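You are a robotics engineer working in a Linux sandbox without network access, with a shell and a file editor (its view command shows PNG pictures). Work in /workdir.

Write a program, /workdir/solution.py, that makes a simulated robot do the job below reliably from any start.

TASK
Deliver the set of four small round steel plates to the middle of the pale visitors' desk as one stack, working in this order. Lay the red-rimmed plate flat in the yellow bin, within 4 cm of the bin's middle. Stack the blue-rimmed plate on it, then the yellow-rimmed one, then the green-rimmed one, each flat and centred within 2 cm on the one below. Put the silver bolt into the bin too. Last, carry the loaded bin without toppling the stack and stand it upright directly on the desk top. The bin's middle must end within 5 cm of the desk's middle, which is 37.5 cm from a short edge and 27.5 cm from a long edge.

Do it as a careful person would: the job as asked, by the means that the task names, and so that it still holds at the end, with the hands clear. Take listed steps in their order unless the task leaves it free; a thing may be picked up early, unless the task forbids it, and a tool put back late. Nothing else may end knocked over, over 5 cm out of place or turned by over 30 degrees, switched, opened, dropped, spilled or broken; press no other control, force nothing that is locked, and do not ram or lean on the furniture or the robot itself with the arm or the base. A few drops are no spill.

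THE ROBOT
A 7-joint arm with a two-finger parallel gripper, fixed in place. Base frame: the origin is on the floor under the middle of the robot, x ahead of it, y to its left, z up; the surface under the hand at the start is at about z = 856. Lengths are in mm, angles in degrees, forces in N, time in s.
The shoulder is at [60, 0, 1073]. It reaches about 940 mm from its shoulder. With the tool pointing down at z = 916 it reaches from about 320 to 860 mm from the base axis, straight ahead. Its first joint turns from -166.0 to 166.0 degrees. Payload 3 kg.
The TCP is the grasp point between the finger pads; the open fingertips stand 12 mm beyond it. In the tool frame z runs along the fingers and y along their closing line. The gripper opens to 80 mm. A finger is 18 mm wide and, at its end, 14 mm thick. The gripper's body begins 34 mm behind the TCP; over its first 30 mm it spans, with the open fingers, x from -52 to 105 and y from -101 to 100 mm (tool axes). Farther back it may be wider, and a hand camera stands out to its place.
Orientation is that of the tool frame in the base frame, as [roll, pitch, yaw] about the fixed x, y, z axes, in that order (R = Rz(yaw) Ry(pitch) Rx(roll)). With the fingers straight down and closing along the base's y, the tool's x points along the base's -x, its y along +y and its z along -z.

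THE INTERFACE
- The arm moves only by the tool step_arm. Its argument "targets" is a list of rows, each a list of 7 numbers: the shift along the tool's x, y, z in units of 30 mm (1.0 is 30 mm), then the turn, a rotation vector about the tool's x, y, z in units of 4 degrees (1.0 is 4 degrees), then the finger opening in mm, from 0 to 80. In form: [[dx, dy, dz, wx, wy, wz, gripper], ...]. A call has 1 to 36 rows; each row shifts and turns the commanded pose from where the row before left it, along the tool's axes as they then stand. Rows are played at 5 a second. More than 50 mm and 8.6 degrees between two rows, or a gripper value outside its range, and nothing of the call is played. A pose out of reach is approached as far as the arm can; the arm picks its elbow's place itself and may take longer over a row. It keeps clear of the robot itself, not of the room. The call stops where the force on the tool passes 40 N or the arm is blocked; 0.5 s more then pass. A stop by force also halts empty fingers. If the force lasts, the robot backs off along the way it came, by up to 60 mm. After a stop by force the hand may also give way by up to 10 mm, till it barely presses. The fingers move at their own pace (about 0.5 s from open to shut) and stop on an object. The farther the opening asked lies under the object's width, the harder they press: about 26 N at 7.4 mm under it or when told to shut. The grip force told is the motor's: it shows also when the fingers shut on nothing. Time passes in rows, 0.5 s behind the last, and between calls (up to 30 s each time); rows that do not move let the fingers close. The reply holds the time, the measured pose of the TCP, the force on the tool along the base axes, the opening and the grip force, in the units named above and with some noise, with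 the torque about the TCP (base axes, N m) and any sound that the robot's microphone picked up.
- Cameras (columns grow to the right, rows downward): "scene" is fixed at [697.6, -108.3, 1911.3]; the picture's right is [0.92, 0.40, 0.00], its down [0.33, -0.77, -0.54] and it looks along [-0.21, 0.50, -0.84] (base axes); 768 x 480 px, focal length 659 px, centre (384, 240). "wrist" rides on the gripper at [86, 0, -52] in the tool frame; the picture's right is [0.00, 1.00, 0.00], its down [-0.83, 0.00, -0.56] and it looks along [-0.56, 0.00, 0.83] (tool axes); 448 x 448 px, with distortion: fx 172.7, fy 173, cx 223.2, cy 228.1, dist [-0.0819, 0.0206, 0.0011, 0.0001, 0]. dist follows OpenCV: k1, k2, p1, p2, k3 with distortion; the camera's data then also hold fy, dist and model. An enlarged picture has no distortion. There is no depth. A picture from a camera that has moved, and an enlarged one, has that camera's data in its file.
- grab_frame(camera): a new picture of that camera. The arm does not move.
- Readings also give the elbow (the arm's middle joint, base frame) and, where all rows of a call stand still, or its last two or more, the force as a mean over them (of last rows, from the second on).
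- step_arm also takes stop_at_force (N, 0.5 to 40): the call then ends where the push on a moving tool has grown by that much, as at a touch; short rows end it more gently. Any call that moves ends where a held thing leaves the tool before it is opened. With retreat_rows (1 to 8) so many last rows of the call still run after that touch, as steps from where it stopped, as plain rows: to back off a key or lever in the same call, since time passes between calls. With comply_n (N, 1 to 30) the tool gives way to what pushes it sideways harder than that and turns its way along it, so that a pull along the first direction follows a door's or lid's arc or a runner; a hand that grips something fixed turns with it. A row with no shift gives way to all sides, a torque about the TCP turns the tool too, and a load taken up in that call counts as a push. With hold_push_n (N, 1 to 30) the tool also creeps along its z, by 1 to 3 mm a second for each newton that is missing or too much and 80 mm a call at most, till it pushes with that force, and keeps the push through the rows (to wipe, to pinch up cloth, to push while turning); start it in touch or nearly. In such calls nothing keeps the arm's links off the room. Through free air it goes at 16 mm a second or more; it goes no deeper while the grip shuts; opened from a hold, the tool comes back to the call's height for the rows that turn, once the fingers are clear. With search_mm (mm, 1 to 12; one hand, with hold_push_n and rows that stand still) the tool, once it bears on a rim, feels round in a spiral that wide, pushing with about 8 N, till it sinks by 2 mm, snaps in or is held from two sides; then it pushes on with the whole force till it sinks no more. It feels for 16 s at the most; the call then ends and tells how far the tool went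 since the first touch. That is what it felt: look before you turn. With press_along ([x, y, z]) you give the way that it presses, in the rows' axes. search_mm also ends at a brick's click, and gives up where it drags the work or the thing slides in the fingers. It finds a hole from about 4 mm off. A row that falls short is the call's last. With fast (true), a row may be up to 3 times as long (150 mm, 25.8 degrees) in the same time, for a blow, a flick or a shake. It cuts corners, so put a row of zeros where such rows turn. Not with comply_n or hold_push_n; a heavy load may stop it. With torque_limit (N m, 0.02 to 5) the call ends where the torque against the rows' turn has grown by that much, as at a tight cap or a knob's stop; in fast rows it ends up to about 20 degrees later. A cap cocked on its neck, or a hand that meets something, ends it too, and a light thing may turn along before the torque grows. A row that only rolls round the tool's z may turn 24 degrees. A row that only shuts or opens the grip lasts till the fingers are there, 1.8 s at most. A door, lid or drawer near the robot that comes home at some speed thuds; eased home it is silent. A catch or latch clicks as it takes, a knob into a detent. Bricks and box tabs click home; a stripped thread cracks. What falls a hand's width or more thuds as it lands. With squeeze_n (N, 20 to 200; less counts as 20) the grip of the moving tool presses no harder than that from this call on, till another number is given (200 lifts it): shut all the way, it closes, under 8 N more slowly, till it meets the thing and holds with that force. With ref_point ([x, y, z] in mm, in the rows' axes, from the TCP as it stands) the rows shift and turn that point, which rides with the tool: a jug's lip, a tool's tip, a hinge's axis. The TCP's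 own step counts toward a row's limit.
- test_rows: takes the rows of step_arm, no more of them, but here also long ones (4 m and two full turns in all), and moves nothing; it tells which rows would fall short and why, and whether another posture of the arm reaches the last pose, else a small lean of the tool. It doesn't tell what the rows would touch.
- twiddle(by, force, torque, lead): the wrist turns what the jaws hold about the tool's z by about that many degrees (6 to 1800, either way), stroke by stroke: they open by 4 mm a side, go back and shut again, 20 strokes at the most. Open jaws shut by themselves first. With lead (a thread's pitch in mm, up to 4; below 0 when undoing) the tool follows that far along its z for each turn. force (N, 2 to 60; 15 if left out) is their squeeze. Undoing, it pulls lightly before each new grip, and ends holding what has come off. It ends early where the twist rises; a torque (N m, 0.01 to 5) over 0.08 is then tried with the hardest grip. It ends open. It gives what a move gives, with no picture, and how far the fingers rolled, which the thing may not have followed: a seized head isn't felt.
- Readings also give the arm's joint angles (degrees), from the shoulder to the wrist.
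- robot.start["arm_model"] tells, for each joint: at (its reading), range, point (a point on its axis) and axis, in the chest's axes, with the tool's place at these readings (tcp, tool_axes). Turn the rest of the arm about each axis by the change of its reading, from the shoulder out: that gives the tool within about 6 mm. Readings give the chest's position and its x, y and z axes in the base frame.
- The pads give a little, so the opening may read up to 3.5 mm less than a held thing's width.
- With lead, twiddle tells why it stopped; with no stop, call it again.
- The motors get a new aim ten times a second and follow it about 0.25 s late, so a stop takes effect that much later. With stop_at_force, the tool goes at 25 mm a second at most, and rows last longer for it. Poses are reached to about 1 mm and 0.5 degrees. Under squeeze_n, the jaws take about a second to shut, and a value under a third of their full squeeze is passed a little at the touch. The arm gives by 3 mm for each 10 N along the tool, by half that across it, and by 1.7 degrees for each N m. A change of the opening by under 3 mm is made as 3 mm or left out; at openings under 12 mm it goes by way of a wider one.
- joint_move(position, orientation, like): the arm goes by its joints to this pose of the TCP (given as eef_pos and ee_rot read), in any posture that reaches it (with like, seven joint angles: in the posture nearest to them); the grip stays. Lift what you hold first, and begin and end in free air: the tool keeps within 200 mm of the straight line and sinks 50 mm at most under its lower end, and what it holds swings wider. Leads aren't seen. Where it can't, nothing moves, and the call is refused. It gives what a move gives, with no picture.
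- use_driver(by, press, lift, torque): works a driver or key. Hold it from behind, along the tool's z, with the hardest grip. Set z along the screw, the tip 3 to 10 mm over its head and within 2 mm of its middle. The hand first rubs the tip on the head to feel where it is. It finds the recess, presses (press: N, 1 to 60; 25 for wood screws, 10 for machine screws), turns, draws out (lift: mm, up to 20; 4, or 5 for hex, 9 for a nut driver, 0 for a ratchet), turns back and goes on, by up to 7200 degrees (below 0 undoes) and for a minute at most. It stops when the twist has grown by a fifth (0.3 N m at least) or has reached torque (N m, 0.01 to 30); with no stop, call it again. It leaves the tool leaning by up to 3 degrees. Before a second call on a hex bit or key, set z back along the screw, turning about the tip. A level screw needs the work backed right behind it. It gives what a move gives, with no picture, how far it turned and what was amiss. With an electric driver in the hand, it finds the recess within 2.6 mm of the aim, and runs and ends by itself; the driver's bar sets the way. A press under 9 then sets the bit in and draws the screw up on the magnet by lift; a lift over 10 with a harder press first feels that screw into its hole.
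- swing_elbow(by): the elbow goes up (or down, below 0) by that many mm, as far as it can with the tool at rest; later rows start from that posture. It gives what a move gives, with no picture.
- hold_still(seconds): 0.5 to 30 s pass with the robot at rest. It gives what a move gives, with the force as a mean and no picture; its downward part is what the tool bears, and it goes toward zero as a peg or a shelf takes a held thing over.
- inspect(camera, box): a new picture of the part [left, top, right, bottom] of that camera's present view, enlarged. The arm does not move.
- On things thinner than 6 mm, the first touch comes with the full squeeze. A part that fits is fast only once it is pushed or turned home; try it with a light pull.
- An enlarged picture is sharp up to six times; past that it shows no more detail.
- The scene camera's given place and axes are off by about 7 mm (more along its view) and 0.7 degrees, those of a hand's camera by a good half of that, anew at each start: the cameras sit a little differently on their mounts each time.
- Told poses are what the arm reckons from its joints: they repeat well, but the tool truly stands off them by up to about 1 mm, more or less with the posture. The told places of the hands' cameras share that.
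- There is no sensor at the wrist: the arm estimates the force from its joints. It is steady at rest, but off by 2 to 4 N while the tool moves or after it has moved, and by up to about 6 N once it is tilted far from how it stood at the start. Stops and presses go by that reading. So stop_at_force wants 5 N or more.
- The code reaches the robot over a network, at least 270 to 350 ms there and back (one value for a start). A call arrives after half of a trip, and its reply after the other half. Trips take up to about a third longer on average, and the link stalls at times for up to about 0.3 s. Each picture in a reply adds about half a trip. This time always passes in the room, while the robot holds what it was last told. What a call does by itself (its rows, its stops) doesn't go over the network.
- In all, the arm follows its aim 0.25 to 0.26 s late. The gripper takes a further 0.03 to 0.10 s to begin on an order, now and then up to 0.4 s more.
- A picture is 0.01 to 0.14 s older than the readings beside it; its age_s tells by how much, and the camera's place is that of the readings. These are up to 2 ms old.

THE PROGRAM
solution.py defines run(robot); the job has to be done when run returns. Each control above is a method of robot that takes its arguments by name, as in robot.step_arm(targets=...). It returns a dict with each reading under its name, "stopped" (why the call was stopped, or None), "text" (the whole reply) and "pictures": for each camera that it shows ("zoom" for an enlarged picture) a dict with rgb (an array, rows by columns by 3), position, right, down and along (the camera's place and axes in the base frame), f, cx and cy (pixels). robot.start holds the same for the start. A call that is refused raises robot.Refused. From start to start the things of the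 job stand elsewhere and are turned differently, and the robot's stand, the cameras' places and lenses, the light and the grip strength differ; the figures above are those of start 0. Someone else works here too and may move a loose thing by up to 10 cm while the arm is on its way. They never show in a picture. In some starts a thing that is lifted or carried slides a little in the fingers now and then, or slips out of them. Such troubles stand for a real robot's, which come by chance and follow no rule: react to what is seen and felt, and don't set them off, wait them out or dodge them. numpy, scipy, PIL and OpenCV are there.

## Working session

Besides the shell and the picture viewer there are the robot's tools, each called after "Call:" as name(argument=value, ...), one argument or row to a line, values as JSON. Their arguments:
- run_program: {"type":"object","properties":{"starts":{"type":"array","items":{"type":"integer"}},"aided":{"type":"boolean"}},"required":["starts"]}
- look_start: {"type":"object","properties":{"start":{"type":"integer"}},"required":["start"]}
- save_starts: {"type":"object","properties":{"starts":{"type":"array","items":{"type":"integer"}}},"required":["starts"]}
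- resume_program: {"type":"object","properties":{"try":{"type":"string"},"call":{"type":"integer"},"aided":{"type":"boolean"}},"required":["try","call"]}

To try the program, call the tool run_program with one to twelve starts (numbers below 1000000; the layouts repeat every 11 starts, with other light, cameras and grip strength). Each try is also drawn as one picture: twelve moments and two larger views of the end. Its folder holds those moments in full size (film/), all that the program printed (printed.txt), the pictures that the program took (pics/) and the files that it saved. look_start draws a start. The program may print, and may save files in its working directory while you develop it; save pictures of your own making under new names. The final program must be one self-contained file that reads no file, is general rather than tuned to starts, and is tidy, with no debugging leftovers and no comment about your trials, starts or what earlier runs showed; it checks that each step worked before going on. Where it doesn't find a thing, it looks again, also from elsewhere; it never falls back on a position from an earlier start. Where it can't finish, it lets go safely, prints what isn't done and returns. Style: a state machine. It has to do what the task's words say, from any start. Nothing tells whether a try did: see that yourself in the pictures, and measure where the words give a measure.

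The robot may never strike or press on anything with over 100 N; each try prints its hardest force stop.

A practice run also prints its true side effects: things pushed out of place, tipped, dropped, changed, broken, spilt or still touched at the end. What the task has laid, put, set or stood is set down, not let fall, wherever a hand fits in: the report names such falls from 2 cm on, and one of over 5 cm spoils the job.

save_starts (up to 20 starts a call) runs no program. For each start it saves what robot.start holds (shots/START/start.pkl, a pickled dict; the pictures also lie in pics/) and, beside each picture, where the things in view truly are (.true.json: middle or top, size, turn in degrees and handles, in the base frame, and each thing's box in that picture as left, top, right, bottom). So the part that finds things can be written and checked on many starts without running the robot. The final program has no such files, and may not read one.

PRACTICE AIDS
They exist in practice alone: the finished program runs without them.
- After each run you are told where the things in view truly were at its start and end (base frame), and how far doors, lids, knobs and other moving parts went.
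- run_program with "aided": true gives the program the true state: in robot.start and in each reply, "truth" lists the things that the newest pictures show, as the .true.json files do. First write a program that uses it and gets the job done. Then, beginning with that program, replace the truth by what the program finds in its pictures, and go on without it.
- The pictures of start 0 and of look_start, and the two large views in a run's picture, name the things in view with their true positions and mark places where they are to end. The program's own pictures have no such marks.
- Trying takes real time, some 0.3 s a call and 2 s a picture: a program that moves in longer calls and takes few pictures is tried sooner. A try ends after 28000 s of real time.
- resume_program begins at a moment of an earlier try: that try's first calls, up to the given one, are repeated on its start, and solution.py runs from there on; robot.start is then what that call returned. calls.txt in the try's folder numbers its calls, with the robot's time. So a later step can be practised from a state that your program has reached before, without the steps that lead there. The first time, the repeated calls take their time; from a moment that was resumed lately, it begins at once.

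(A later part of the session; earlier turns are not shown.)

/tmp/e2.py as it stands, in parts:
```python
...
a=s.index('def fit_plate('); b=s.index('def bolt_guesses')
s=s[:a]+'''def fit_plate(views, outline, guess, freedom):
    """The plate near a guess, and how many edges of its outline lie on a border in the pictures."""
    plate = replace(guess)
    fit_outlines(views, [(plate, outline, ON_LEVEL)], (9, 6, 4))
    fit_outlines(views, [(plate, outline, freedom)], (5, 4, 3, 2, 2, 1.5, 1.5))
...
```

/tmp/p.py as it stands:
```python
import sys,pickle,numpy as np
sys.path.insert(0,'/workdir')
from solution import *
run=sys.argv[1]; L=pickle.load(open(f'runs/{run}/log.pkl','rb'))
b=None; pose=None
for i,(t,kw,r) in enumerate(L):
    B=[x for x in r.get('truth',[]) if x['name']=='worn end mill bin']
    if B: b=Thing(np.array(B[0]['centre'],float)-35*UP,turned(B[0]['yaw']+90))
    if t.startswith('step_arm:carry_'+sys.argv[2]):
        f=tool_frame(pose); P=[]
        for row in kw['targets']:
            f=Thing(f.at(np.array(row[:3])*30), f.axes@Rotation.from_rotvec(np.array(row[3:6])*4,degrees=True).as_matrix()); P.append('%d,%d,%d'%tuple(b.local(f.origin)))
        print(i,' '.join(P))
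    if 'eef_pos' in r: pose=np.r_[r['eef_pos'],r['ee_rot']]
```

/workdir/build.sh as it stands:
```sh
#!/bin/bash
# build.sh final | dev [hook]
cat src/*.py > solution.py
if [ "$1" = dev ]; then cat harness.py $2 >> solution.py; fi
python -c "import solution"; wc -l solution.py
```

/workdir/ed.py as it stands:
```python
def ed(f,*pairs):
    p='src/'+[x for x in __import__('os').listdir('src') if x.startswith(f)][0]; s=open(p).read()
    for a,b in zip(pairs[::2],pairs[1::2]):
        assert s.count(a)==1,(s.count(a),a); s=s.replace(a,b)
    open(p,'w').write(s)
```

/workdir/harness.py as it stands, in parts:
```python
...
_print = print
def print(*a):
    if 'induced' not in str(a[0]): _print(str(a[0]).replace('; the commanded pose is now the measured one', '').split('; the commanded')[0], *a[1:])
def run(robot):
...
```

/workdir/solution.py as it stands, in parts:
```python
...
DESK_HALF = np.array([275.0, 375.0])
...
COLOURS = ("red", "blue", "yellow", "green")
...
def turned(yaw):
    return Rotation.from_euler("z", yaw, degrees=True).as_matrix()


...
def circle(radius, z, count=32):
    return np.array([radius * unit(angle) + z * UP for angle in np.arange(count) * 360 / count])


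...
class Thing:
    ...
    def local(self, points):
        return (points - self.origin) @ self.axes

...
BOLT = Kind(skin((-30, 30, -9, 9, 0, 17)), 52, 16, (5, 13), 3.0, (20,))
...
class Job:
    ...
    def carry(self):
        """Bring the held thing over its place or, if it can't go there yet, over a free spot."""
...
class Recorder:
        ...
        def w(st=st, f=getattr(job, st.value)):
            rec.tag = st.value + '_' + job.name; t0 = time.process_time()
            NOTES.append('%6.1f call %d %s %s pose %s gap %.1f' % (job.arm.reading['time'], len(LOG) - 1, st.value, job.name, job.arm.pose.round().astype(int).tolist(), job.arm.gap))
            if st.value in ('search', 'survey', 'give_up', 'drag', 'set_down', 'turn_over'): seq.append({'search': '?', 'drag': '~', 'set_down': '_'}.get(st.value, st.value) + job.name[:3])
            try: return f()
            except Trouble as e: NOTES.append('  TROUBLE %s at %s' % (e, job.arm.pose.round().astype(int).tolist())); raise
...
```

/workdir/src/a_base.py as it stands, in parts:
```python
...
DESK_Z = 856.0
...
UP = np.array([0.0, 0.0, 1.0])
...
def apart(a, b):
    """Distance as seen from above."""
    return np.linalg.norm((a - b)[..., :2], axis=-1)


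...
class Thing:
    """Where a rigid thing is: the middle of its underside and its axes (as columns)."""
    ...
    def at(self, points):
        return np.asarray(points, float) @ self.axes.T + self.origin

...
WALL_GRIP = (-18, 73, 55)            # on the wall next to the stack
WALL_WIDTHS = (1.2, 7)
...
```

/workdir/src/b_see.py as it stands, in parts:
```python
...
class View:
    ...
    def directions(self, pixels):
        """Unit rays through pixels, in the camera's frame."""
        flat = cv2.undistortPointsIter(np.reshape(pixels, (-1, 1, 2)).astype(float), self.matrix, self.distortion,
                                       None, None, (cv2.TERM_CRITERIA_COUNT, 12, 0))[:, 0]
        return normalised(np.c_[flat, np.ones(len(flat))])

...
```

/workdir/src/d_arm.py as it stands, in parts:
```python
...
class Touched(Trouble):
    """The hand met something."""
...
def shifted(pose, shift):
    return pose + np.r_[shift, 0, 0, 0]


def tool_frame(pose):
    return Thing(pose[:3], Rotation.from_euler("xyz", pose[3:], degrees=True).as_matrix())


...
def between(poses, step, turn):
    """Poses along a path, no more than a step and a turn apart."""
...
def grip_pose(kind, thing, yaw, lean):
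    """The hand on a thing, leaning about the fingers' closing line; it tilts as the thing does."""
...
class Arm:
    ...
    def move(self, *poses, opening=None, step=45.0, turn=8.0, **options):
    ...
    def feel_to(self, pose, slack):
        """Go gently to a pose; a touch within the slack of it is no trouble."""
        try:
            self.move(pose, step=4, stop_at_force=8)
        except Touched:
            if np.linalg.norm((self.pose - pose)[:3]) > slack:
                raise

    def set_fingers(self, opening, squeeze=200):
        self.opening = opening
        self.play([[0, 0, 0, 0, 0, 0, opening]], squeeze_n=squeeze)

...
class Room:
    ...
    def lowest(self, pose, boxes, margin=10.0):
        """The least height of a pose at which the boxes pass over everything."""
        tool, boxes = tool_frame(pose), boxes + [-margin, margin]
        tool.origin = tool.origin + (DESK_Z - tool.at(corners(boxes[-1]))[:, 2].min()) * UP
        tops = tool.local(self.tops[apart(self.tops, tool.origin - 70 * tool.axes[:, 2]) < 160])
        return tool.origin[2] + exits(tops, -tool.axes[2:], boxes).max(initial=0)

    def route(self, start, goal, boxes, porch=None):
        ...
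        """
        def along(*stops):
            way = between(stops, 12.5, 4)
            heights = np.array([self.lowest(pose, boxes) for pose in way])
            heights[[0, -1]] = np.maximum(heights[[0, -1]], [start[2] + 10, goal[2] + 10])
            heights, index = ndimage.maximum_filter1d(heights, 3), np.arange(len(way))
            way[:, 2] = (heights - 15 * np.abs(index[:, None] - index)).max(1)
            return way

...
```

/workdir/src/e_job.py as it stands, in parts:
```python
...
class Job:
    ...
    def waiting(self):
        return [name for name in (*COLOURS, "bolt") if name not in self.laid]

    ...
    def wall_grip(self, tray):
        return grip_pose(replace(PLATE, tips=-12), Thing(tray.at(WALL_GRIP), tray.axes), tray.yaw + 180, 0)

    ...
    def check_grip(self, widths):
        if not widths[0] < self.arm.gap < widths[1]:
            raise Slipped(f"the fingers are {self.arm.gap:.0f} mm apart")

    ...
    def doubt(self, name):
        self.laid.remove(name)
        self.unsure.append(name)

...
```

```bash
cd /workdir && python - <<'E'
from ed import ed
ed('d', '''    def lowest(self, pose, boxes, margin=10.0):
        """The least height of a pose at which the boxes pass over everything."""
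        tool, boxes = tool_frame(pose), boxes + [-margin, margin]
''', '''    def lowest(self, pose, boxes, berth):
        """The least height of a pose at which the boxes pass over all that comes within a berth of their sides."""
        tool, boxes = tool_frame(pose), boxes + np.outer([berth, berth, 8], [-1, 1])
''',
'''            heights = np.array([self.lowest(pose, boxes) for pose in way])
''', '''            heights = np.array([self.lowest(pose, boxes, min(10, 2 + apart(pose, goal) / 12)) for pose in way])
''')
ed('a', '''WALL_GRIP = (-18, 73, 55)            # on the wall next to the stack
''', '''HANDLES = ((-18, 73, 55), (12, 73, 55), (-48, 73, 55))   # on the wall next to the stack; the first is in balance
''')
ed('e', '''        self.visits = Counter()

''', '''        self.handles = deque(HANDLES)   # the first is used, till it turns out to be barred
        self.handle = None     # where the bin is held
        self.visits = Counter()

''',
'''Thing(tray.at(WALL_GRIP), tray.axes)''', '''Thing(tray.at(self.handle), tray.axes)''',
'''        self.fallen.discard("bin")
        pose, normal''', '''        """Take the bin by its wall, as far down as the plates let the inner finger go."""
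        self.fallen.discard("bin")
        self.handle = self.handles[0]
        pose, normal''',
'''        self.arm.feel_to(pose, slack=3)
        self.arm.set_fingers(0)
        self.check_grip(WALL_WIDTHS)
''', '''        self.arm.feel_to(pose, slack=np.inf)
        short = (self.arm.pose - pose)[:3] @ normal
        if short > 14:
            self.handles.rotate(-1)
            raise Touched("the wall can't be taken there")
        if short > 2:
            self.handle = self.handle + (short + 1.5) * UP
            self.arm.move(self.wall_grip(self.tray))
        self.arm.set_fingers(0)
        self.check_grip(WALL_WIDTHS)
''',
'''height = WALL_GRIP[2] if''', '''height = self.handle[2] if''',
'''            else:
                self.doubt("bolt")
''', '''            elif not self.waiting():
                self.doubt("bolt")
''',
'''(self.tray.origin[2] > DESK_Z) + 15''', '''(self.tray.origin[2] > DESK_Z) + 13''')
ed('a','from collections import Counter','from collections import Counter, deque')
E
python - <<'E'
s=open('/workdir/harness.py').read()
s=s.replace('''def print(*a):
    if 'induced' not in str(a[0]): _print(str(a[0]).replace('; the commanded pose is now the measured one', '').split('; the commanded')[0], *a[1:])''','''_said = Counter()
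def print(*a):
    t = str(a[0]).split('; the commanded')[0].replace('the force on the tool changed by as much as was asked', 'touch').replace('the held thing left the tool', 'slip')
    k = ''.join(c for c in t if not c.isdigit()); _said[k] += 1
    if 'induced' not in t and _said[k] <= 2: _print(t, *a[1:])''')
open('/workdir/harness.py','w').write(s)
E
grep -n "WALL_GRIP" src/*.py; sed -i 's/ZONE = .*/ZONE = (-115, -70)/' hook_drop.py; ./build.sh dev hook_drop.py
```

```text
1462 solution.py
```

Call:
run_program(
  starts=[23,26,27,29,30,31],
  aided=true,
)

```text
start 23: the program ran to its end; ended at 1917 s after 939 calls; force stops 0; side effects: bolt was let fall 4 cm into its place; picture: runs/030_start23/film.png
truly, at the start (base frame, mm): stop disc middle [292.0, 520.0, 862.0], turned 52.0 degrees; mill bin top [668.0, 340.0, 879.0], turned -45.0 degrees; stop disc middle [553.0, 414.0, 862.0], turned 119.0 degrees; stop disc middle [371.0, 226.0, 862.0], turned -158.0 degrees; stop disc middle [453.0, 97.0, 862.0], turned 23.0 degrees; bolt middle [693.0, 614.0, 865.0], turned -90.0 degrees; worn end mill bin middle [669.0, 340.0, 910.0], turned -45.0 degrees; visitor counter top [501.0, 484.0, 856.0], turned -64.0 degrees; potted plant middle [241.0, 603.0, 933.0], turned -45.0 degrees
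truly, at the end (base frame, mm): stop disc middle [486.0, 475.0, 866.0], turned -119.0 degrees; mill bin top [510.0, 482.0, 860.0], turned -43.0 degrees; stop disc middle [486.0, 475.0, 878.0], turned 107.0 degrees; stop disc middle [487.0, 475.0, 890.0], turned 160.0 degrees; stop disc middle [486.0, 475.0, 902.0], turned 2.0 degrees; bolt middle [481.0, 413.0, 869.0], turned -44.0 degrees; worn end mill bin middle [510.0, 482.0, 891.0], turned -43.0 degrees; visitor counter top [501.0, 484.0, 856.0], turned -64.0 degrees; potted plant middle [241.0, 603.0, 933.0], turned -45.0 degrees; bench scale middle [655.0, 327.0, 865.0], turned -45.0 degrees; bench scale tare button middle [633.0, 228.0, 875.0], slid to -0.0 (shut 0.0, open 2.0); leaflet box middle [540.0, 745.0, 886.0], turned -64.0 degrees; bowl of dried flowers middle [285.0, 740.0, 911.0], turned -45.0 degrees
truly, parts that move: bench scale tare button slides from 0 (shut) to 2 (open) mm: 0.2 at the start, -0 to 2 on the way, -0 at the end
carry (yellow): stopped in row 9: slip
bolt@-74 -> s-24,17,9/0 s-23,17,21/0 s-23,17,33/0 s-23,16,45/0 b-71,-27,12/0
bin@70 -> s-29,101,5/16 s-29,115,15/25 s-30,134,20/25 s-31,138,31/25 b-77,62,19/16 w-7,92,34/16
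approach (yellow): it isn't where it was
drag (yellow): there is no room for the hand
grip (blue): the fingers are 0 mm apart
carry (blue): stopped in row 5: slip
Done: the loaded bin stands at the desk's middle.
1914 s _red _red _blu ?yel _yel _gre _bol ?bol ?bol surveybin ?gre ~gre ?gre ?yel ~yel ?yel ~gre ?gre ~gre ?gre ~gre ?gre ?blu ~gre ?gre ~gre ?gre ~gre ?gre _blu ~gre ?gre _gre ~yel ?yel ~yel ?yel _yel _blu ~red ?red _red ?blu _blu _yel _gre

start 26: the program ran to its end; ended at 350 s after 196 calls; force stops 0; side effects: bolt was let fall 4 cm into its place; picture: runs/030_start26/film.png
truly, at the start (base frame, mm): stop disc middle [535.0, 456.0, 862.0], turned -110.0 degrees; mill bin top [669.0, 294.0, 879.0], turned -45.0 degrees; stop disc middle [470.0, 333.0, 862.0], turned 100.0 degrees; stop disc middle [351.0, 348.0, 862.0], turned 3.0 degrees; stop disc middle [470.0, 172.0, 862.0], turned -94.0 degrees; bolt middle [684.0, 489.0, 865.0], turned 77.0 degrees; worn end mill bin middle [669.0, 295.0, 910.0], turned -45.0 degrees; visitor counter top [501.0, 484.0, 856.0], turned -64.0 degrees; potted plant middle [242.0, 556.0, 933.0], turned -45.0 degrees; bowl of dried flowers middle [286.0, 694.0, 911.0], turned -45.0 degrees
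truly, at the end (base frame, mm): stop disc middle [477.0, 482.0, 866.0], turned -112.0 degrees; mill bin top [503.0, 485.0, 860.0], turned -46.0 degrees; stop disc middle [472.0, 488.0, 878.0], turned 100.0 degrees; stop disc middle [472.0, 487.0, 890.0], turned 3.0 degrees; stop disc middle [472.0, 487.0, 902.0], turned -100.0 degrees; bolt middle [476.0, 423.0, 869.0], turned 133.0 degrees; worn end mill bin middle [503.0, 485.0, 891.0], turned -46.0 degrees; visitor counter top [501.0, 484.0, 856.0], turned -64.0 degrees; potted plant middle [242.0, 556.0, 933.0], turned -45.0 degrees; bowl of dried flowers middle [286.0, 694.0, 911.0], turned -45.0 degrees; bench scale middle [656.0, 281.0, 865.0], turned -45.0 degrees; leaflet box middle [540.0, 745.0, 886.0], turned -64.0 degrees; bench scale tare button middle [634.0, 182.0, 875.0], slid to -0.0 (shut 0.0, open 2.0)
truly, parts that move: bench scale tare button slides from 0 (shut) to 2 (open) mm: 0.2 at the start, -0 to 2 on the way, -0 at the end
bolt@-82 -> s-22,17,9/0 s-22,17,21/0 s-22,18,33/0 s-22,19,45/0 b-64,-26,12/0
bin@130 -> s-14,146,0/9 s-14,155,10/9 s-14,157,22/9 s-14,157,34/9 b-55,105,9/9 w8,134,27/9
Done: the loaded bin stands at the desk's middle.
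346 s _red _blu _yel _gre _bol ?bol ?bol surveybin

start 27: the program ran to its end; ended at 2125 s after 933 calls; force stops 0; side effects: bolt was let fall 4 cm into its place; picture: runs/030_start27/film.png
truly, at the start (base frame, mm): stop disc middle [404.0, 520.0, 862.0], turned -50.0 degrees; mill bin top [669.0, 269.0, 879.0], turned -45.0 degrees; stop disc middle [427.0, 339.0, 862.0], turned -24.0 degrees; stop disc middle [470.0, 196.0, 862.0], turned 34.0 degrees; stop disc middle [447.0, 30.0, 862.0], turned 128.0 degrees; bolt middle [561.0, 545.0, 865.0], turned -177.0 degrees; worn end mill bin middle [669.0, 269.0, 910.0], turned -45.0 degrees; visitor counter top [501.0, 413.0, 856.0], turned -64.0 degrees; potted plant middle [243.0, 531.0, 933.0], turned -45.0 degrees; bowl of dried flowers middle [286.0, 669.0, 911.0], turned -45.0 degrees
truly, at the end (base frame, mm): stop disc middle [530.0, 424.0, 866.0], turned -72.0 degrees; mill bin top [518.0, 432.0, 860.0], turned -48.0 degrees; stop disc middle [518.0, 373.0, 866.0], turned -26.0 degrees; stop disc middle [451.0, 406.0, 866.0], turned 9.0 degrees; stop disc middle [483.0, 457.0, 866.0], turned 178.0 degrees; bolt middle [471.0, 355.0, 869.0], turned 133.0 degrees; worn end mill bin middle [518.0, 432.0, 891.0], turned -48.0 degrees; visitor counter top [501.0, 413.0, 856.0], turned -64.0 degrees; potted plant middle [243.0, 531.0, 933.0], turned -45.0 degrees; bench scale middle [656.0, 256.0, 865.0], turned -45.0 degrees; leaflet box middle [540.0, 674.0, 886.0], turned -64.0 degrees; bench scale tare button middle [634.0, 156.0, 875.0], slid to -0.0 (shut 0.0, open 2.0); bowl of dried flowers middle [286.0, 669.0, 911.0], turned -45.0 degrees
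truly, parts that move: bench scale tare button slides from 0 (shut) to 2 (open) mm: 0.2 at the start, -0 to 2 on the way, -0 at the end
bolt@-79 -> s-24,16,9/0 s-24,15,21/0 s-24,16,33/0 s-23,17,45/0 b-73,-24,12/0
bin@100 -> s-29,121,2/12 s-30,123,14/12 s-29,136,23/12 s-28,143,34/12 b-78,85,12/12 w-7,110,30/12
grip (blue): the fingers are 0 mm apart
Not done: the blue-rimmed plate isn't stacked; the yellow-rimmed plate isn't stacked; the green-rimmed plate isn't stacked
2122 s _red _blu _yel _gre ?bol ?bol surveybin ?gre ~yel ?yel ~gre ?gre ~yel ?yel ?blu ~gre ?gre ~gre ?gre ~gre ?gre ~yel ?yel ~blu ?blu ~blu ?blu ~blu ?blu ~blu ?blu ~blu ?blu ~blu ?blu ~blu ?blu ~blu ?blu ~blu ?blu ~blu ?blu ~blu ?blu ~blu ?blu ~blu ?blu give_upblu

start 29: the program ran to its end; ended at 380 s after 199 calls; force stops 0; side effects: bolt was let fall 4 cm into its place; picture: runs/030_start29/film.png
truly, at the start (base frame, mm): stop disc middle [411.0, 418.0, 862.0], turned 141.0 degrees; mill bin top [659.0, 284.0, 879.0], turned -45.0 degrees; stop disc middle [501.0, 534.0, 862.0], turned 56.0 degrees; stop disc middle [414.0, 266.0, 862.0], turned 27.0 degrees; stop disc middle [484.0, 181.0, 862.0], turned -127.0 degrees; bolt middle [484.0, 403.0, 865.0], turned -141.0 degrees; worn end mill bin middle [659.0, 285.0, 910.0], turned -45.0 degrees; visitor counter top [501.0, 484.0, 856.0], turned -64.0 degrees; bench scale tare button middle [624.0, 172.0, 875.0], slid to 0.2 (shut 0.0, open 2.0)
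truly, at the end (base frame, mm): stop disc middle [478.0, 481.0, 866.0], turned 140.0 degrees; mill bin top [505.0, 485.0, 860.0], turned -46.0 degrees; stop disc middle [475.0, 483.0, 878.0], turned 53.0 degrees; stop disc middle [475.0, 481.0, 890.0], turned 19.0 degrees; stop disc middle [475.0, 480.0, 902.0], turned -170.0 degrees; bolt middle [461.0, 414.0, 869.0], turned 133.0 degrees; worn end mill bin middle [505.0, 485.0, 891.0], turned -46.0 degrees; visitor counter top [501.0, 484.0, 856.0], turned -64.0 degrees; potted plant middle [233.0, 547.0, 933.0], turned -45.0 degrees; bowl of dried flowers middle [276.0, 684.0, 911.0], turned -45.0 degrees; bench scale middle [646.0, 272.0, 865.0], turned -45.0 degrees; leaflet box middle [540.0, 745.0, 886.0], turned -64.0 degrees; bench scale tare button middle [624.0, 172.0, 875.0], slid to -0.0 (shut 0.0, open 2.0)
truly, parts that move: bench scale tare button slides from 0 (shut) to 2 (open) mm: 0.2 at the start, -0 to 2 on the way, -0 at the end
bolt@-93 -> s-23,16,9/0 s-24,17,21/0 s-24,18,33/0 s-25,18,45/0 b-81,-24,12/0
bin@130 -> s-8,141,0/9 s-9,147,11/9 s-9,149,23/9 s-11,150,35/9 b-67,107,8/9 w14,130,27/9
Done: the loaded bin stands at the desk's middle.
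376 s _red _blu _yel _gre ?bol ?bol surveybin

start 30: the program ran to its end; ended at 361 s after 201 calls; force stops 0; side effects: bolt was dropped, not set down; bolt was let fall 6 cm into its place; picture: runs/030_start30/film.png
truly, at the start (base frame, mm): stop disc middle [515.0, 320.0, 862.0], turned -85.0 degrees; mill bin top [756.0, 253.0, 879.0], turned -45.0 degrees; stop disc middle [611.0, 561.0, 862.0], turned -145.0 degrees; stop disc middle [401.0, 248.0, 862.0], turned -24.0 degrees; stop disc middle [580.0, 172.0, 862.0], turned -78.0 degrees; bolt middle [707.0, 567.0, 865.0], turned 153.0 degrees; worn end mill bin middle [756.0, 253.0, 910.0], turned -45.0 degrees; visitor counter top [536.0, 448.0, 856.0], turned -64.0 degrees
truly, at the end (base frame, mm): stop disc middle [511.0, 448.0, 866.0], turned -94.0 degrees; mill bin top [539.0, 450.0, 860.0], turned -53.0 degrees; stop disc middle [509.0, 449.0, 878.0], turned -173.0 degrees; stop disc middle [510.0, 447.0, 890.0], turned -32.0 degrees; stop disc middle [509.0, 446.0, 902.0], turned -127.0 degrees; bolt middle [513.0, 390.0, 869.0], turned 126.0 degrees; worn end mill bin middle [539.0, 450.0, 891.0], turned -53.0 degrees; visitor counter top [536.0, 448.0, 856.0], turned -64.0 degrees; potted plant middle [329.0, 516.0, 933.0], turned -45.0 degrees; bowl of dried flowers middle [372.0, 653.0, 911.0], turned -45.0 degrees; leaflet box middle [575.0, 710.0, 886.0], turned -64.0 degrees; bench scale middle [743.0, 240.0, 865.0], turned -45.0 degrees; bench scale tare button middle [721.0, 140.0, 875.0], slid to -0.0 (shut 0.0, open 2.0)
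truly, parts that move: bench scale tare button slides from 0 (shut) to 2 (open) mm: 0.2 at the start, -0 to 2 on the way, -0 at the end
bolt@-79 -> s-23,16,9/0 s-23,15,21/0 s-25,15,33/0 s-25,15,45/0 b-56,-35,12/0
bin@130 -> s-31,144,0/9 s-31,147,12/9 s-32,147,24/9 s-32,149,36/9 b-65,98,10/9 w-8,132,27/9
Done: the loaded bin stands at the desk's middle.
358 s _red _blu _yel _gre _bol ?bol ?bol surveybin

start 31: the program ran to its end; ended at 334 s after 187 calls; force stops 0; side effects: bolt was let fall 4 cm into its place; picture: runs/030_start31/film.png
truly, at the start (base frame, mm): stop disc middle [582.0, 564.0, 862.0], turned -107.0 degrees; mill bin top [728.0, 352.0, 879.0], turned -45.0 degrees; stop disc middle [436.0, 518.0, 862.0], turned 132.0 degrees; stop disc middle [420.0, 222.0, 862.0], turned -63.0 degrees; stop disc middle [396.0, 338.0, 862.0], turned 72.0 degrees; bolt middle [514.0, 616.0, 865.0], turned 105.0 degrees; worn end mill bin middle [728.0, 352.0, 910.0], turned -45.0 degrees; visitor counter top [501.0, 554.0, 856.0], turned -64.0 degrees
truly, at the end (base frame, mm): stop disc middle [478.0, 558.0, 866.0], turned -117.0 degrees; mill bin top [505.0, 560.0, 860.0], turned -51.0 degrees; stop disc middle [477.0, 558.0, 878.0], turned 97.0 degrees; stop disc middle [477.0, 559.0, 890.0], turned -72.0 degrees; stop disc middle [477.0, 559.0, 902.0], turned 63.0 degrees; bolt middle [477.0, 503.0, 869.0], turned 129.0 degrees; worn end mill bin middle [505.0, 560.0, 891.0], turned -51.0 degrees; visitor counter top [501.0, 554.0, 856.0], turned -64.0 degrees; potted plant middle [301.0, 614.0, 933.0], turned -45.0 degrees; bowl of dried flowers middle [344.0, 752.0, 911.0], turned -45.0 degrees; leaflet box middle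 [540.0, 815.0, 886.0], turned -64.0 degrees; bench scale middle [715.0, 339.0, 865.0], turned -45.0 degrees
truly, parts that move: bench scale tare button slides from 0 (shut) to 2 (open) mm: 0.2 at the start, -0 to 2 on the way, -0 at the end
bolt@-79 -> s-24,16,9/0 s-24,16,21/0 s-24,14,33/0 s-24,14,45/0 b-59,-33,12/0
bin@120 -> s-25,135,1/10 s-26,138,12/10 s-24,140,24/10 s-24,142,36/10 b-62,95,11/10 w-3,124,28/10
Done: the loaded bin stands at the desk's middle.
331 s _red _blu _yel _gre ?bol ?bol surveybin
```

```bash
cd /workdir && for s in 30 31 26 23 27 29; do python /tmp/p.py 030_start$s bolt | cut -c1-600 | awk 'NF>8{printf "%s: ",$1; for(i=NF-9;i<=NF;i++) printf "%s ",$i; print ""}'; done; grep -n "bolt" runs/030_start30/notes.txt | head -30
```

```text
110: -166,57,44 -171,34,44 -175,11,29 -152,2,44 -129,-7,59 -106,-16,78 -83,-25,93 -60,-34,78 -60,-34,78 -60,-34,78 
97: -170,57,45 -172,33,44 -174,9,29 -151,1,44 -128,-6,59 -105,-14,62 -82,-22,62 -58,-31,59 -58,-31,59 -58,-31,59 
96: 96 150,128,24 157,149,24 165,170,24 158,186,24 138,197,24 118,207,23 98,218,23 78,228,22 68,234,22 
106: -163,71,44 -167,47,44 -171,22,44 -162,6,29 -139,-2,59 -116,-10,62 -93,-19,62 -70,-27,62 -58,-31,59 -58,-31,59 
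144: 212,172,39 189,179,39 167,186,39 144,193,39 122,200,39 99,207,39 77,214,38 54,221,37 32,228,36 20,231,35 
154: -169,71,44 -171,47,44 -172,23,44 -162,6,29 -139,-1,59 -116,-10,62 -93,-18,62 -70,-27,62 -58,-31,59 -58,-31,59 
98: -156,70,45 -163,46,45 -169,22,44 -161,6,29 -138,-1,59 -115,-10,62 -92,-18,62 -69,-26,62 -58,-31,59 -58,-31,59 
97: -181,85,45 -179,61,45 -176,36,44 -174,12,44 -151,3,44 -128,-4,59 -105,-13,62 -82,-21,62 -59,-30,59 -59,-30,59 
11:    bolt_guesses [[704.0, 563.0, 856.0], [581.0, 656.0, 856.0], [735.0, 558.0, 856.0], [676.0, 577.0, 856.0]]
12:    fit_bolt ([705.6, 563.6, 856.0], 156, 0.0)
54: 158.1 call 92 approach bolt pose [704, 222, 1057, 180, 0, 225] gap 80.0
55:    fit_bolt ([707.4, 567.4, 856.0], 153, 0.0)
56: 170.3 call 96 grip bolt pose [707, 568, 895, 180, -25, 378] gap 52.0
57: 173.6 call 98 carry bolt pose [707, 567, 873, 180, -25, 378] gap 8.5
58: 175.9 call 99 set_down bolt pose [629, 492, 906, 180, -25, 378] gap 8.5
59: 179.7 call 101 decide bolt pose [631, 493, 873, 180, -25, 378] gap 15.5
60: 179.7 call 101 approach bolt pose [631, 493, 873, 180, -25, 378] gap 15.5
61:    fit_bolt ([628.7, 490.8, 856.0], 18, 0.0)
62: 190.0 call 107 grip bolt pose [629, 490, 891, 180, 0, 378] gap 51.5
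63: 193.5 call 109 carry bolt pose [629, 491, 871, 180, 0, 378] gap 8.5
64:  DROP bolt@-79 -> s-23,16,9/0 s-23,15,21/0 s-25,15,33/0 s-25,15,45/0 b-56,-35,12/0
66: 208.3 call 113 recover bolt pose [737, 185, 1045, 180, 0, 315] gap 0.0
67: 210.6 call 115 search bolt pose [737, 185, 1055, 180, 0, 315] gap 12.0
68:    bolt_guesses []
69:    bolt_guesses [[740.0, 188.0, 879.0], [714.0, 206.0, 879.0], [763.0, 335.0, 879.0], [787.0, 353.0, 879.0]]
70:    fit_bolt ([739.2, 184.8, 879.0], 132, 0.0)
71: 233.5 call 128 inspect bolt pose [706, 179, 1056, 180, 0, 195] gap 80.0
77: 242.0 call 134 decide bolt pose [704, 221, 1056, 180, 0, 226] gap 80.0
78: 242.0 call 134 approach bolt pose [704, 221, 1056, 180, 0, 226] gap 80.0
79: 242.0 call 134 search bolt pose [704, 221, 1056, 180, 0, 226] gap 80.0
80:    bolt_guesses []
81:    bolt_guesses [[740.0, 188.0, 879.0], [714.0, 206.0, 879.0], [766.0, 340.0, 879.0], [792.0, 355.0, 879.0]]
82:    fit_bolt ([739.2, 184.0, 879.0], 132, 0.0)
83: 264.6 call 146 inspect bolt pose [706, 178, 1056, 180, 0, 195] gap 80.0
89:    fit_bolt ([739.4, 185.1, 879.0], 135, 0.0)
90: 272.8 call 154 decide bolt pose [703, 222, 1056, 180, 0, 225] gap 80.0
114:    fit_bolt ([510.8, 387.7, 860.0], 123, 0.0)
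```

```bash
cd /workdir && python - <<'E'
import re
p='src/d_arm.py'; s=open(p).read()
i=s.index('        def along(*stops):')
s=s[:i]+'''        def along(stops):
            doubled = np.repeat(between(stops, 25, 8), 2, 0)
            way = (doubled[1:] + doubled[:-1]) / 2
            heights = np.array([self.lowest(pose, boxes, min(10, 2 + apart(pose, goal) / 12)) for pose in way])
            heights[[0, -1]] = np.maximum(heights[[0, -1]], way[[0, -1], 2] + 10)
            heights, index = ndimage.maximum_filter1d(heights, 3), np.arange(len(way))
            way[:, 2] = (heights - 15 * np.abs(index[:, None] - index)).max(1)
            return way[::2]

        def effort(stops):
            way = along(stops)
            return apart(way[1:], way[:-1]) @ (way[1:, 2] + way[:-1, 2] - 2 * DESK_Z - 20) ** 2

        def bent(first, rest, lengths):
            bends = [shifted((first + rest[0]) / 2, shift) for length in lengths for shift in circle(length, 0, 8)]
            bends = [bend for bend in bends if (np.abs(self.desk.local(bend[:3]))[:2] < DESK_HALF - 50).all()]
            return min([[first, *rest]] + [[first, bend, *rest] for bend in bends], key=effort)

        entry = [goal] if porch is None else bent(np.r_[porch[:2], goal[2:]], [goal], [30])
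        return along(min([start, goal], bent(start, entry, [60, 120]), key=effort))

'''
open(p,'w').write(s)
E
cat > /tmp/r.py <<'E'
import sys,time; sys.path.insert(0,'/workdir')
from solution import *
class R: start={}
for dy,dx in ((0,0),(-2,-2),(-3,-3),(3,-3),(-5,0)):
    j=Job(R()); j.desk=Thing(np.array([536,448,856.]),turned(26)); j.tray=j.scale=Thing(np.array([756,253,875.]),turned(45)); j.clutter=np.empty((0,3))
    for i,n in enumerate(COLOURS): j.things[n]=Thing(j.tray.at([-23+dx,16+dy,4+12*i]),np.eye(3)); j.laid.append(n)
    j.name='bolt'; j.things['bolt']=Thing(np.array([629,491,856.]),turned(18))
    class A:
        pose=grip_pose(BOLT,j.things['bolt'],18,0); gap=8.5
        def move(s,*w): print(' '.join('%d,%d,%d'%tuple(j.tray.local(p[:3])) for p in w[-9:]), len(w))
    j.arm=A(); t=time.time(); j.carry(); print(round(time.time()-t,1), j.tray.local(j.target.origin).round(), j.target.yaw)
E
./build.sh final; python /tmp/r.py
```

```text
1387 solution.py
-165,58,43 -170,35,43 -175,12,28 -153,6,32 -131,1,58 -109,-3,61 -87,-8,61 -73,-19,58 -59,-30,43 25
7.3 [-60. -30.  14.] -45.000000000000014
-165,58,43 -170,35,43 -175,12,28 -153,6,32 -131,1,58 -109,-3,61 -87,-8,61 -73,-19,58 -59,-30,43 25
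7.1 [-60. -30.  14.] -45.000000000000014
-165,58,43 -170,35,43 -175,12,28 -155,4,28 -135,-3,58 -115,-11,61 -95,-18,61 -75,-26,61 -56,-33,43 25
6.9 [-56. -34.   4.] -45.000000000000014
-165,58,43 -170,35,43 -175,12,28 -153,6,32 -131,1,58 -109,-3,61 -87,-8,61 -73,-19,58 -59,-30,43 25
7.0 [-60. -30.  14.] -45.000000000000014
-165,58,43 -170,35,43 -175,12,28 -153,6,32 -131,1,58 -109,-3,61 -87,-8,61 -73,-19,58 -59,-30,43 25
6.9 [-60. -30.  14.] -45.000000000000014
```

```bash
cd /workdir && python - <<'E'
from ed import ed
ed('e','drop ** 2 / 8','drop ** 2 / 4')
E
./build.sh final; python -m cProfile -s cumtime /tmp/r.py | grep -v "^$" | head -32 | cut -c1-150
```

```text
1387 solution.py
-165,58,43 -170,35,43 -175,12,28 -155,5,28 -135,-2,58 -115,-9,61 -95,-15,61 -75,-22,61 -56,-29,67 25
7.0 [-56. -30.   4.] -45.000000000000014
-165,58,43 -170,35,43 -175,12,28 -153,6,32 -131,1,58 -109,-3,61 -87,-8,61 -73,-19,58 -59,-30,43 25
7.3 [-60. -30.   4.] -45.000000000000014
-165,58,43 -170,35,43 -175,12,28 -155,4,28 -135,-3,58 -115,-11,61 -95,-18,61 -75,-26,61 -56,-33,43 25
7.5 [-56. -34.   4.] -45.000000000000014
-165,58,43 -170,35,43 -175,12,28 -155,5,28 -135,-2,58 -115,-9,61 -95,-15,61 -75,-22,61 -56,-29,43 25
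7.4 [-56. -30.   4.] -45.000000000000014
-165,58,43 -170,35,43 -175,12,28 -153,6,32 -131,0,58 -109,-5,61 -87,-10,61 -73,-22,58 -60,-33,43 25
7.3 [-60. -34.   4.] -45.000000000000014
         2545824 function calls (2525101 primitive calls) in 37.140 seconds
   Ordered by: cumulative time
   ncalls  tottime  percall  cumtime  percall filename:lineno(function)
    398/1    0.006    0.000   37.150   37.150 {built-in method builtins.exec}
        1    0.013    0.013   37.150   37.150 r.py:1(<module>)
        5    0.001    0.000   36.452    7.290 solution.py:1195(carry)
        5    1.200    0.240   28.448    5.690 solution.py:767(choose)
     3270    8.928    0.003   26.067    0.008 solution.py:757(clearance)
    83943   19.137    0.000   19.137    0.000 {method 'reduce' of 'numpy.ufunc' objects}
    21073    0.039    0.000   12.423    0.001 {method 'max' of 'numpy.ndarray' objects}
    21073    0.019    0.000   12.384    0.001 _methods.py:41(_amax)
        5    0.000    0.000    6.741    1.348 solution.py:792(route)
      125    0.032    0.000    6.729    0.054 solution.py:797(along)
     4801    0.159    0.000    6.576    0.001 solution.py:785(lowest)
21993/17437    0.020    0.000    6.535    0.000 {built-in method builtins.min}
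      120    0.003    0.000    6.514    0.054 solution.py:806(effort)
       10    0.001    0.000    6.057    0.606 solution.py:810(bent)
     4801    2.223    0.000    5.728    0.001 solution.py:77(exits)
     3638    0.022    0.000    4.175    0.001 {method 'sum' of 'numpy.ndarray' objects}
     3638    0.010    0.000    4.153    0.001 _methods.py:49(_sum)
    19417    0.025    0.000    1.888    0.000 {method 'min' of 'numpy.ndarray' objects}
    19417    0.011    0.000    1.863    0.000 _methods.py:45(_amin)
```

```bash
cd /workdir && python - <<'E'
from ed import ed
ed('d','''        local, (low, high) = tool.local(points).T[:, None], boxes.T[..., None]
''','''        local, (low, high) = tool.local(points).T.copy()[:, None], boxes.T.copy()[..., None]
''')
ed('a','''(boxes.T[..., None] - origins.T[:, None]) / (directions.T[:, None] + 1e-9)''','''(boxes.T.copy()[..., None] - origins.T.copy()[:, None]) / (directions.T.copy()[:, None] + 1e-9)''')
E
./build.sh final; python /tmp/r.py
```

```text
1387 solution.py
-165,58,43 -170,35,43 -175,12,28 -155,5,28 -135,-2,58 -115,-9,61 -95,-15,61 -75,-22,61 -56,-29,67 25
2.4 [-56. -30.   4.] -45.000000000000014
-165,58,43 -170,35,43 -175,12,28 -153,6,32 -131,1,58 -109,-3,61 -87,-8,61 -73,-19,58 -59,-30,43 25
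2.3 [-60. -30.   4.] -45.000000000000014
-165,58,43 -170,35,43 -175,12,28 -155,4,28 -135,-3,58 -115,-11,61 -95,-18,61 -75,-26,61 -56,-33,43 25
2.2 [-56. -34.   4.] -45.000000000000014
-165,58,43 -170,35,43 -175,12,28 -155,5,28 -135,-2,58 -115,-9,61 -95,-15,61 -75,-22,61 -56,-29,43 25
2.2 [-56. -30.   4.] -45.000000000000014
-165,58,43 -170,35,43 -175,12,28 -153,6,32 -131,0,58 -109,-5,61 -87,-10,61 -73,-22,58 -60,-33,43 25
2.3 [-60. -34.   4.] -45.000000000000014
```

```bash
cd /workdir && ./build.sh dev
```

```text
1435 solution.py
```

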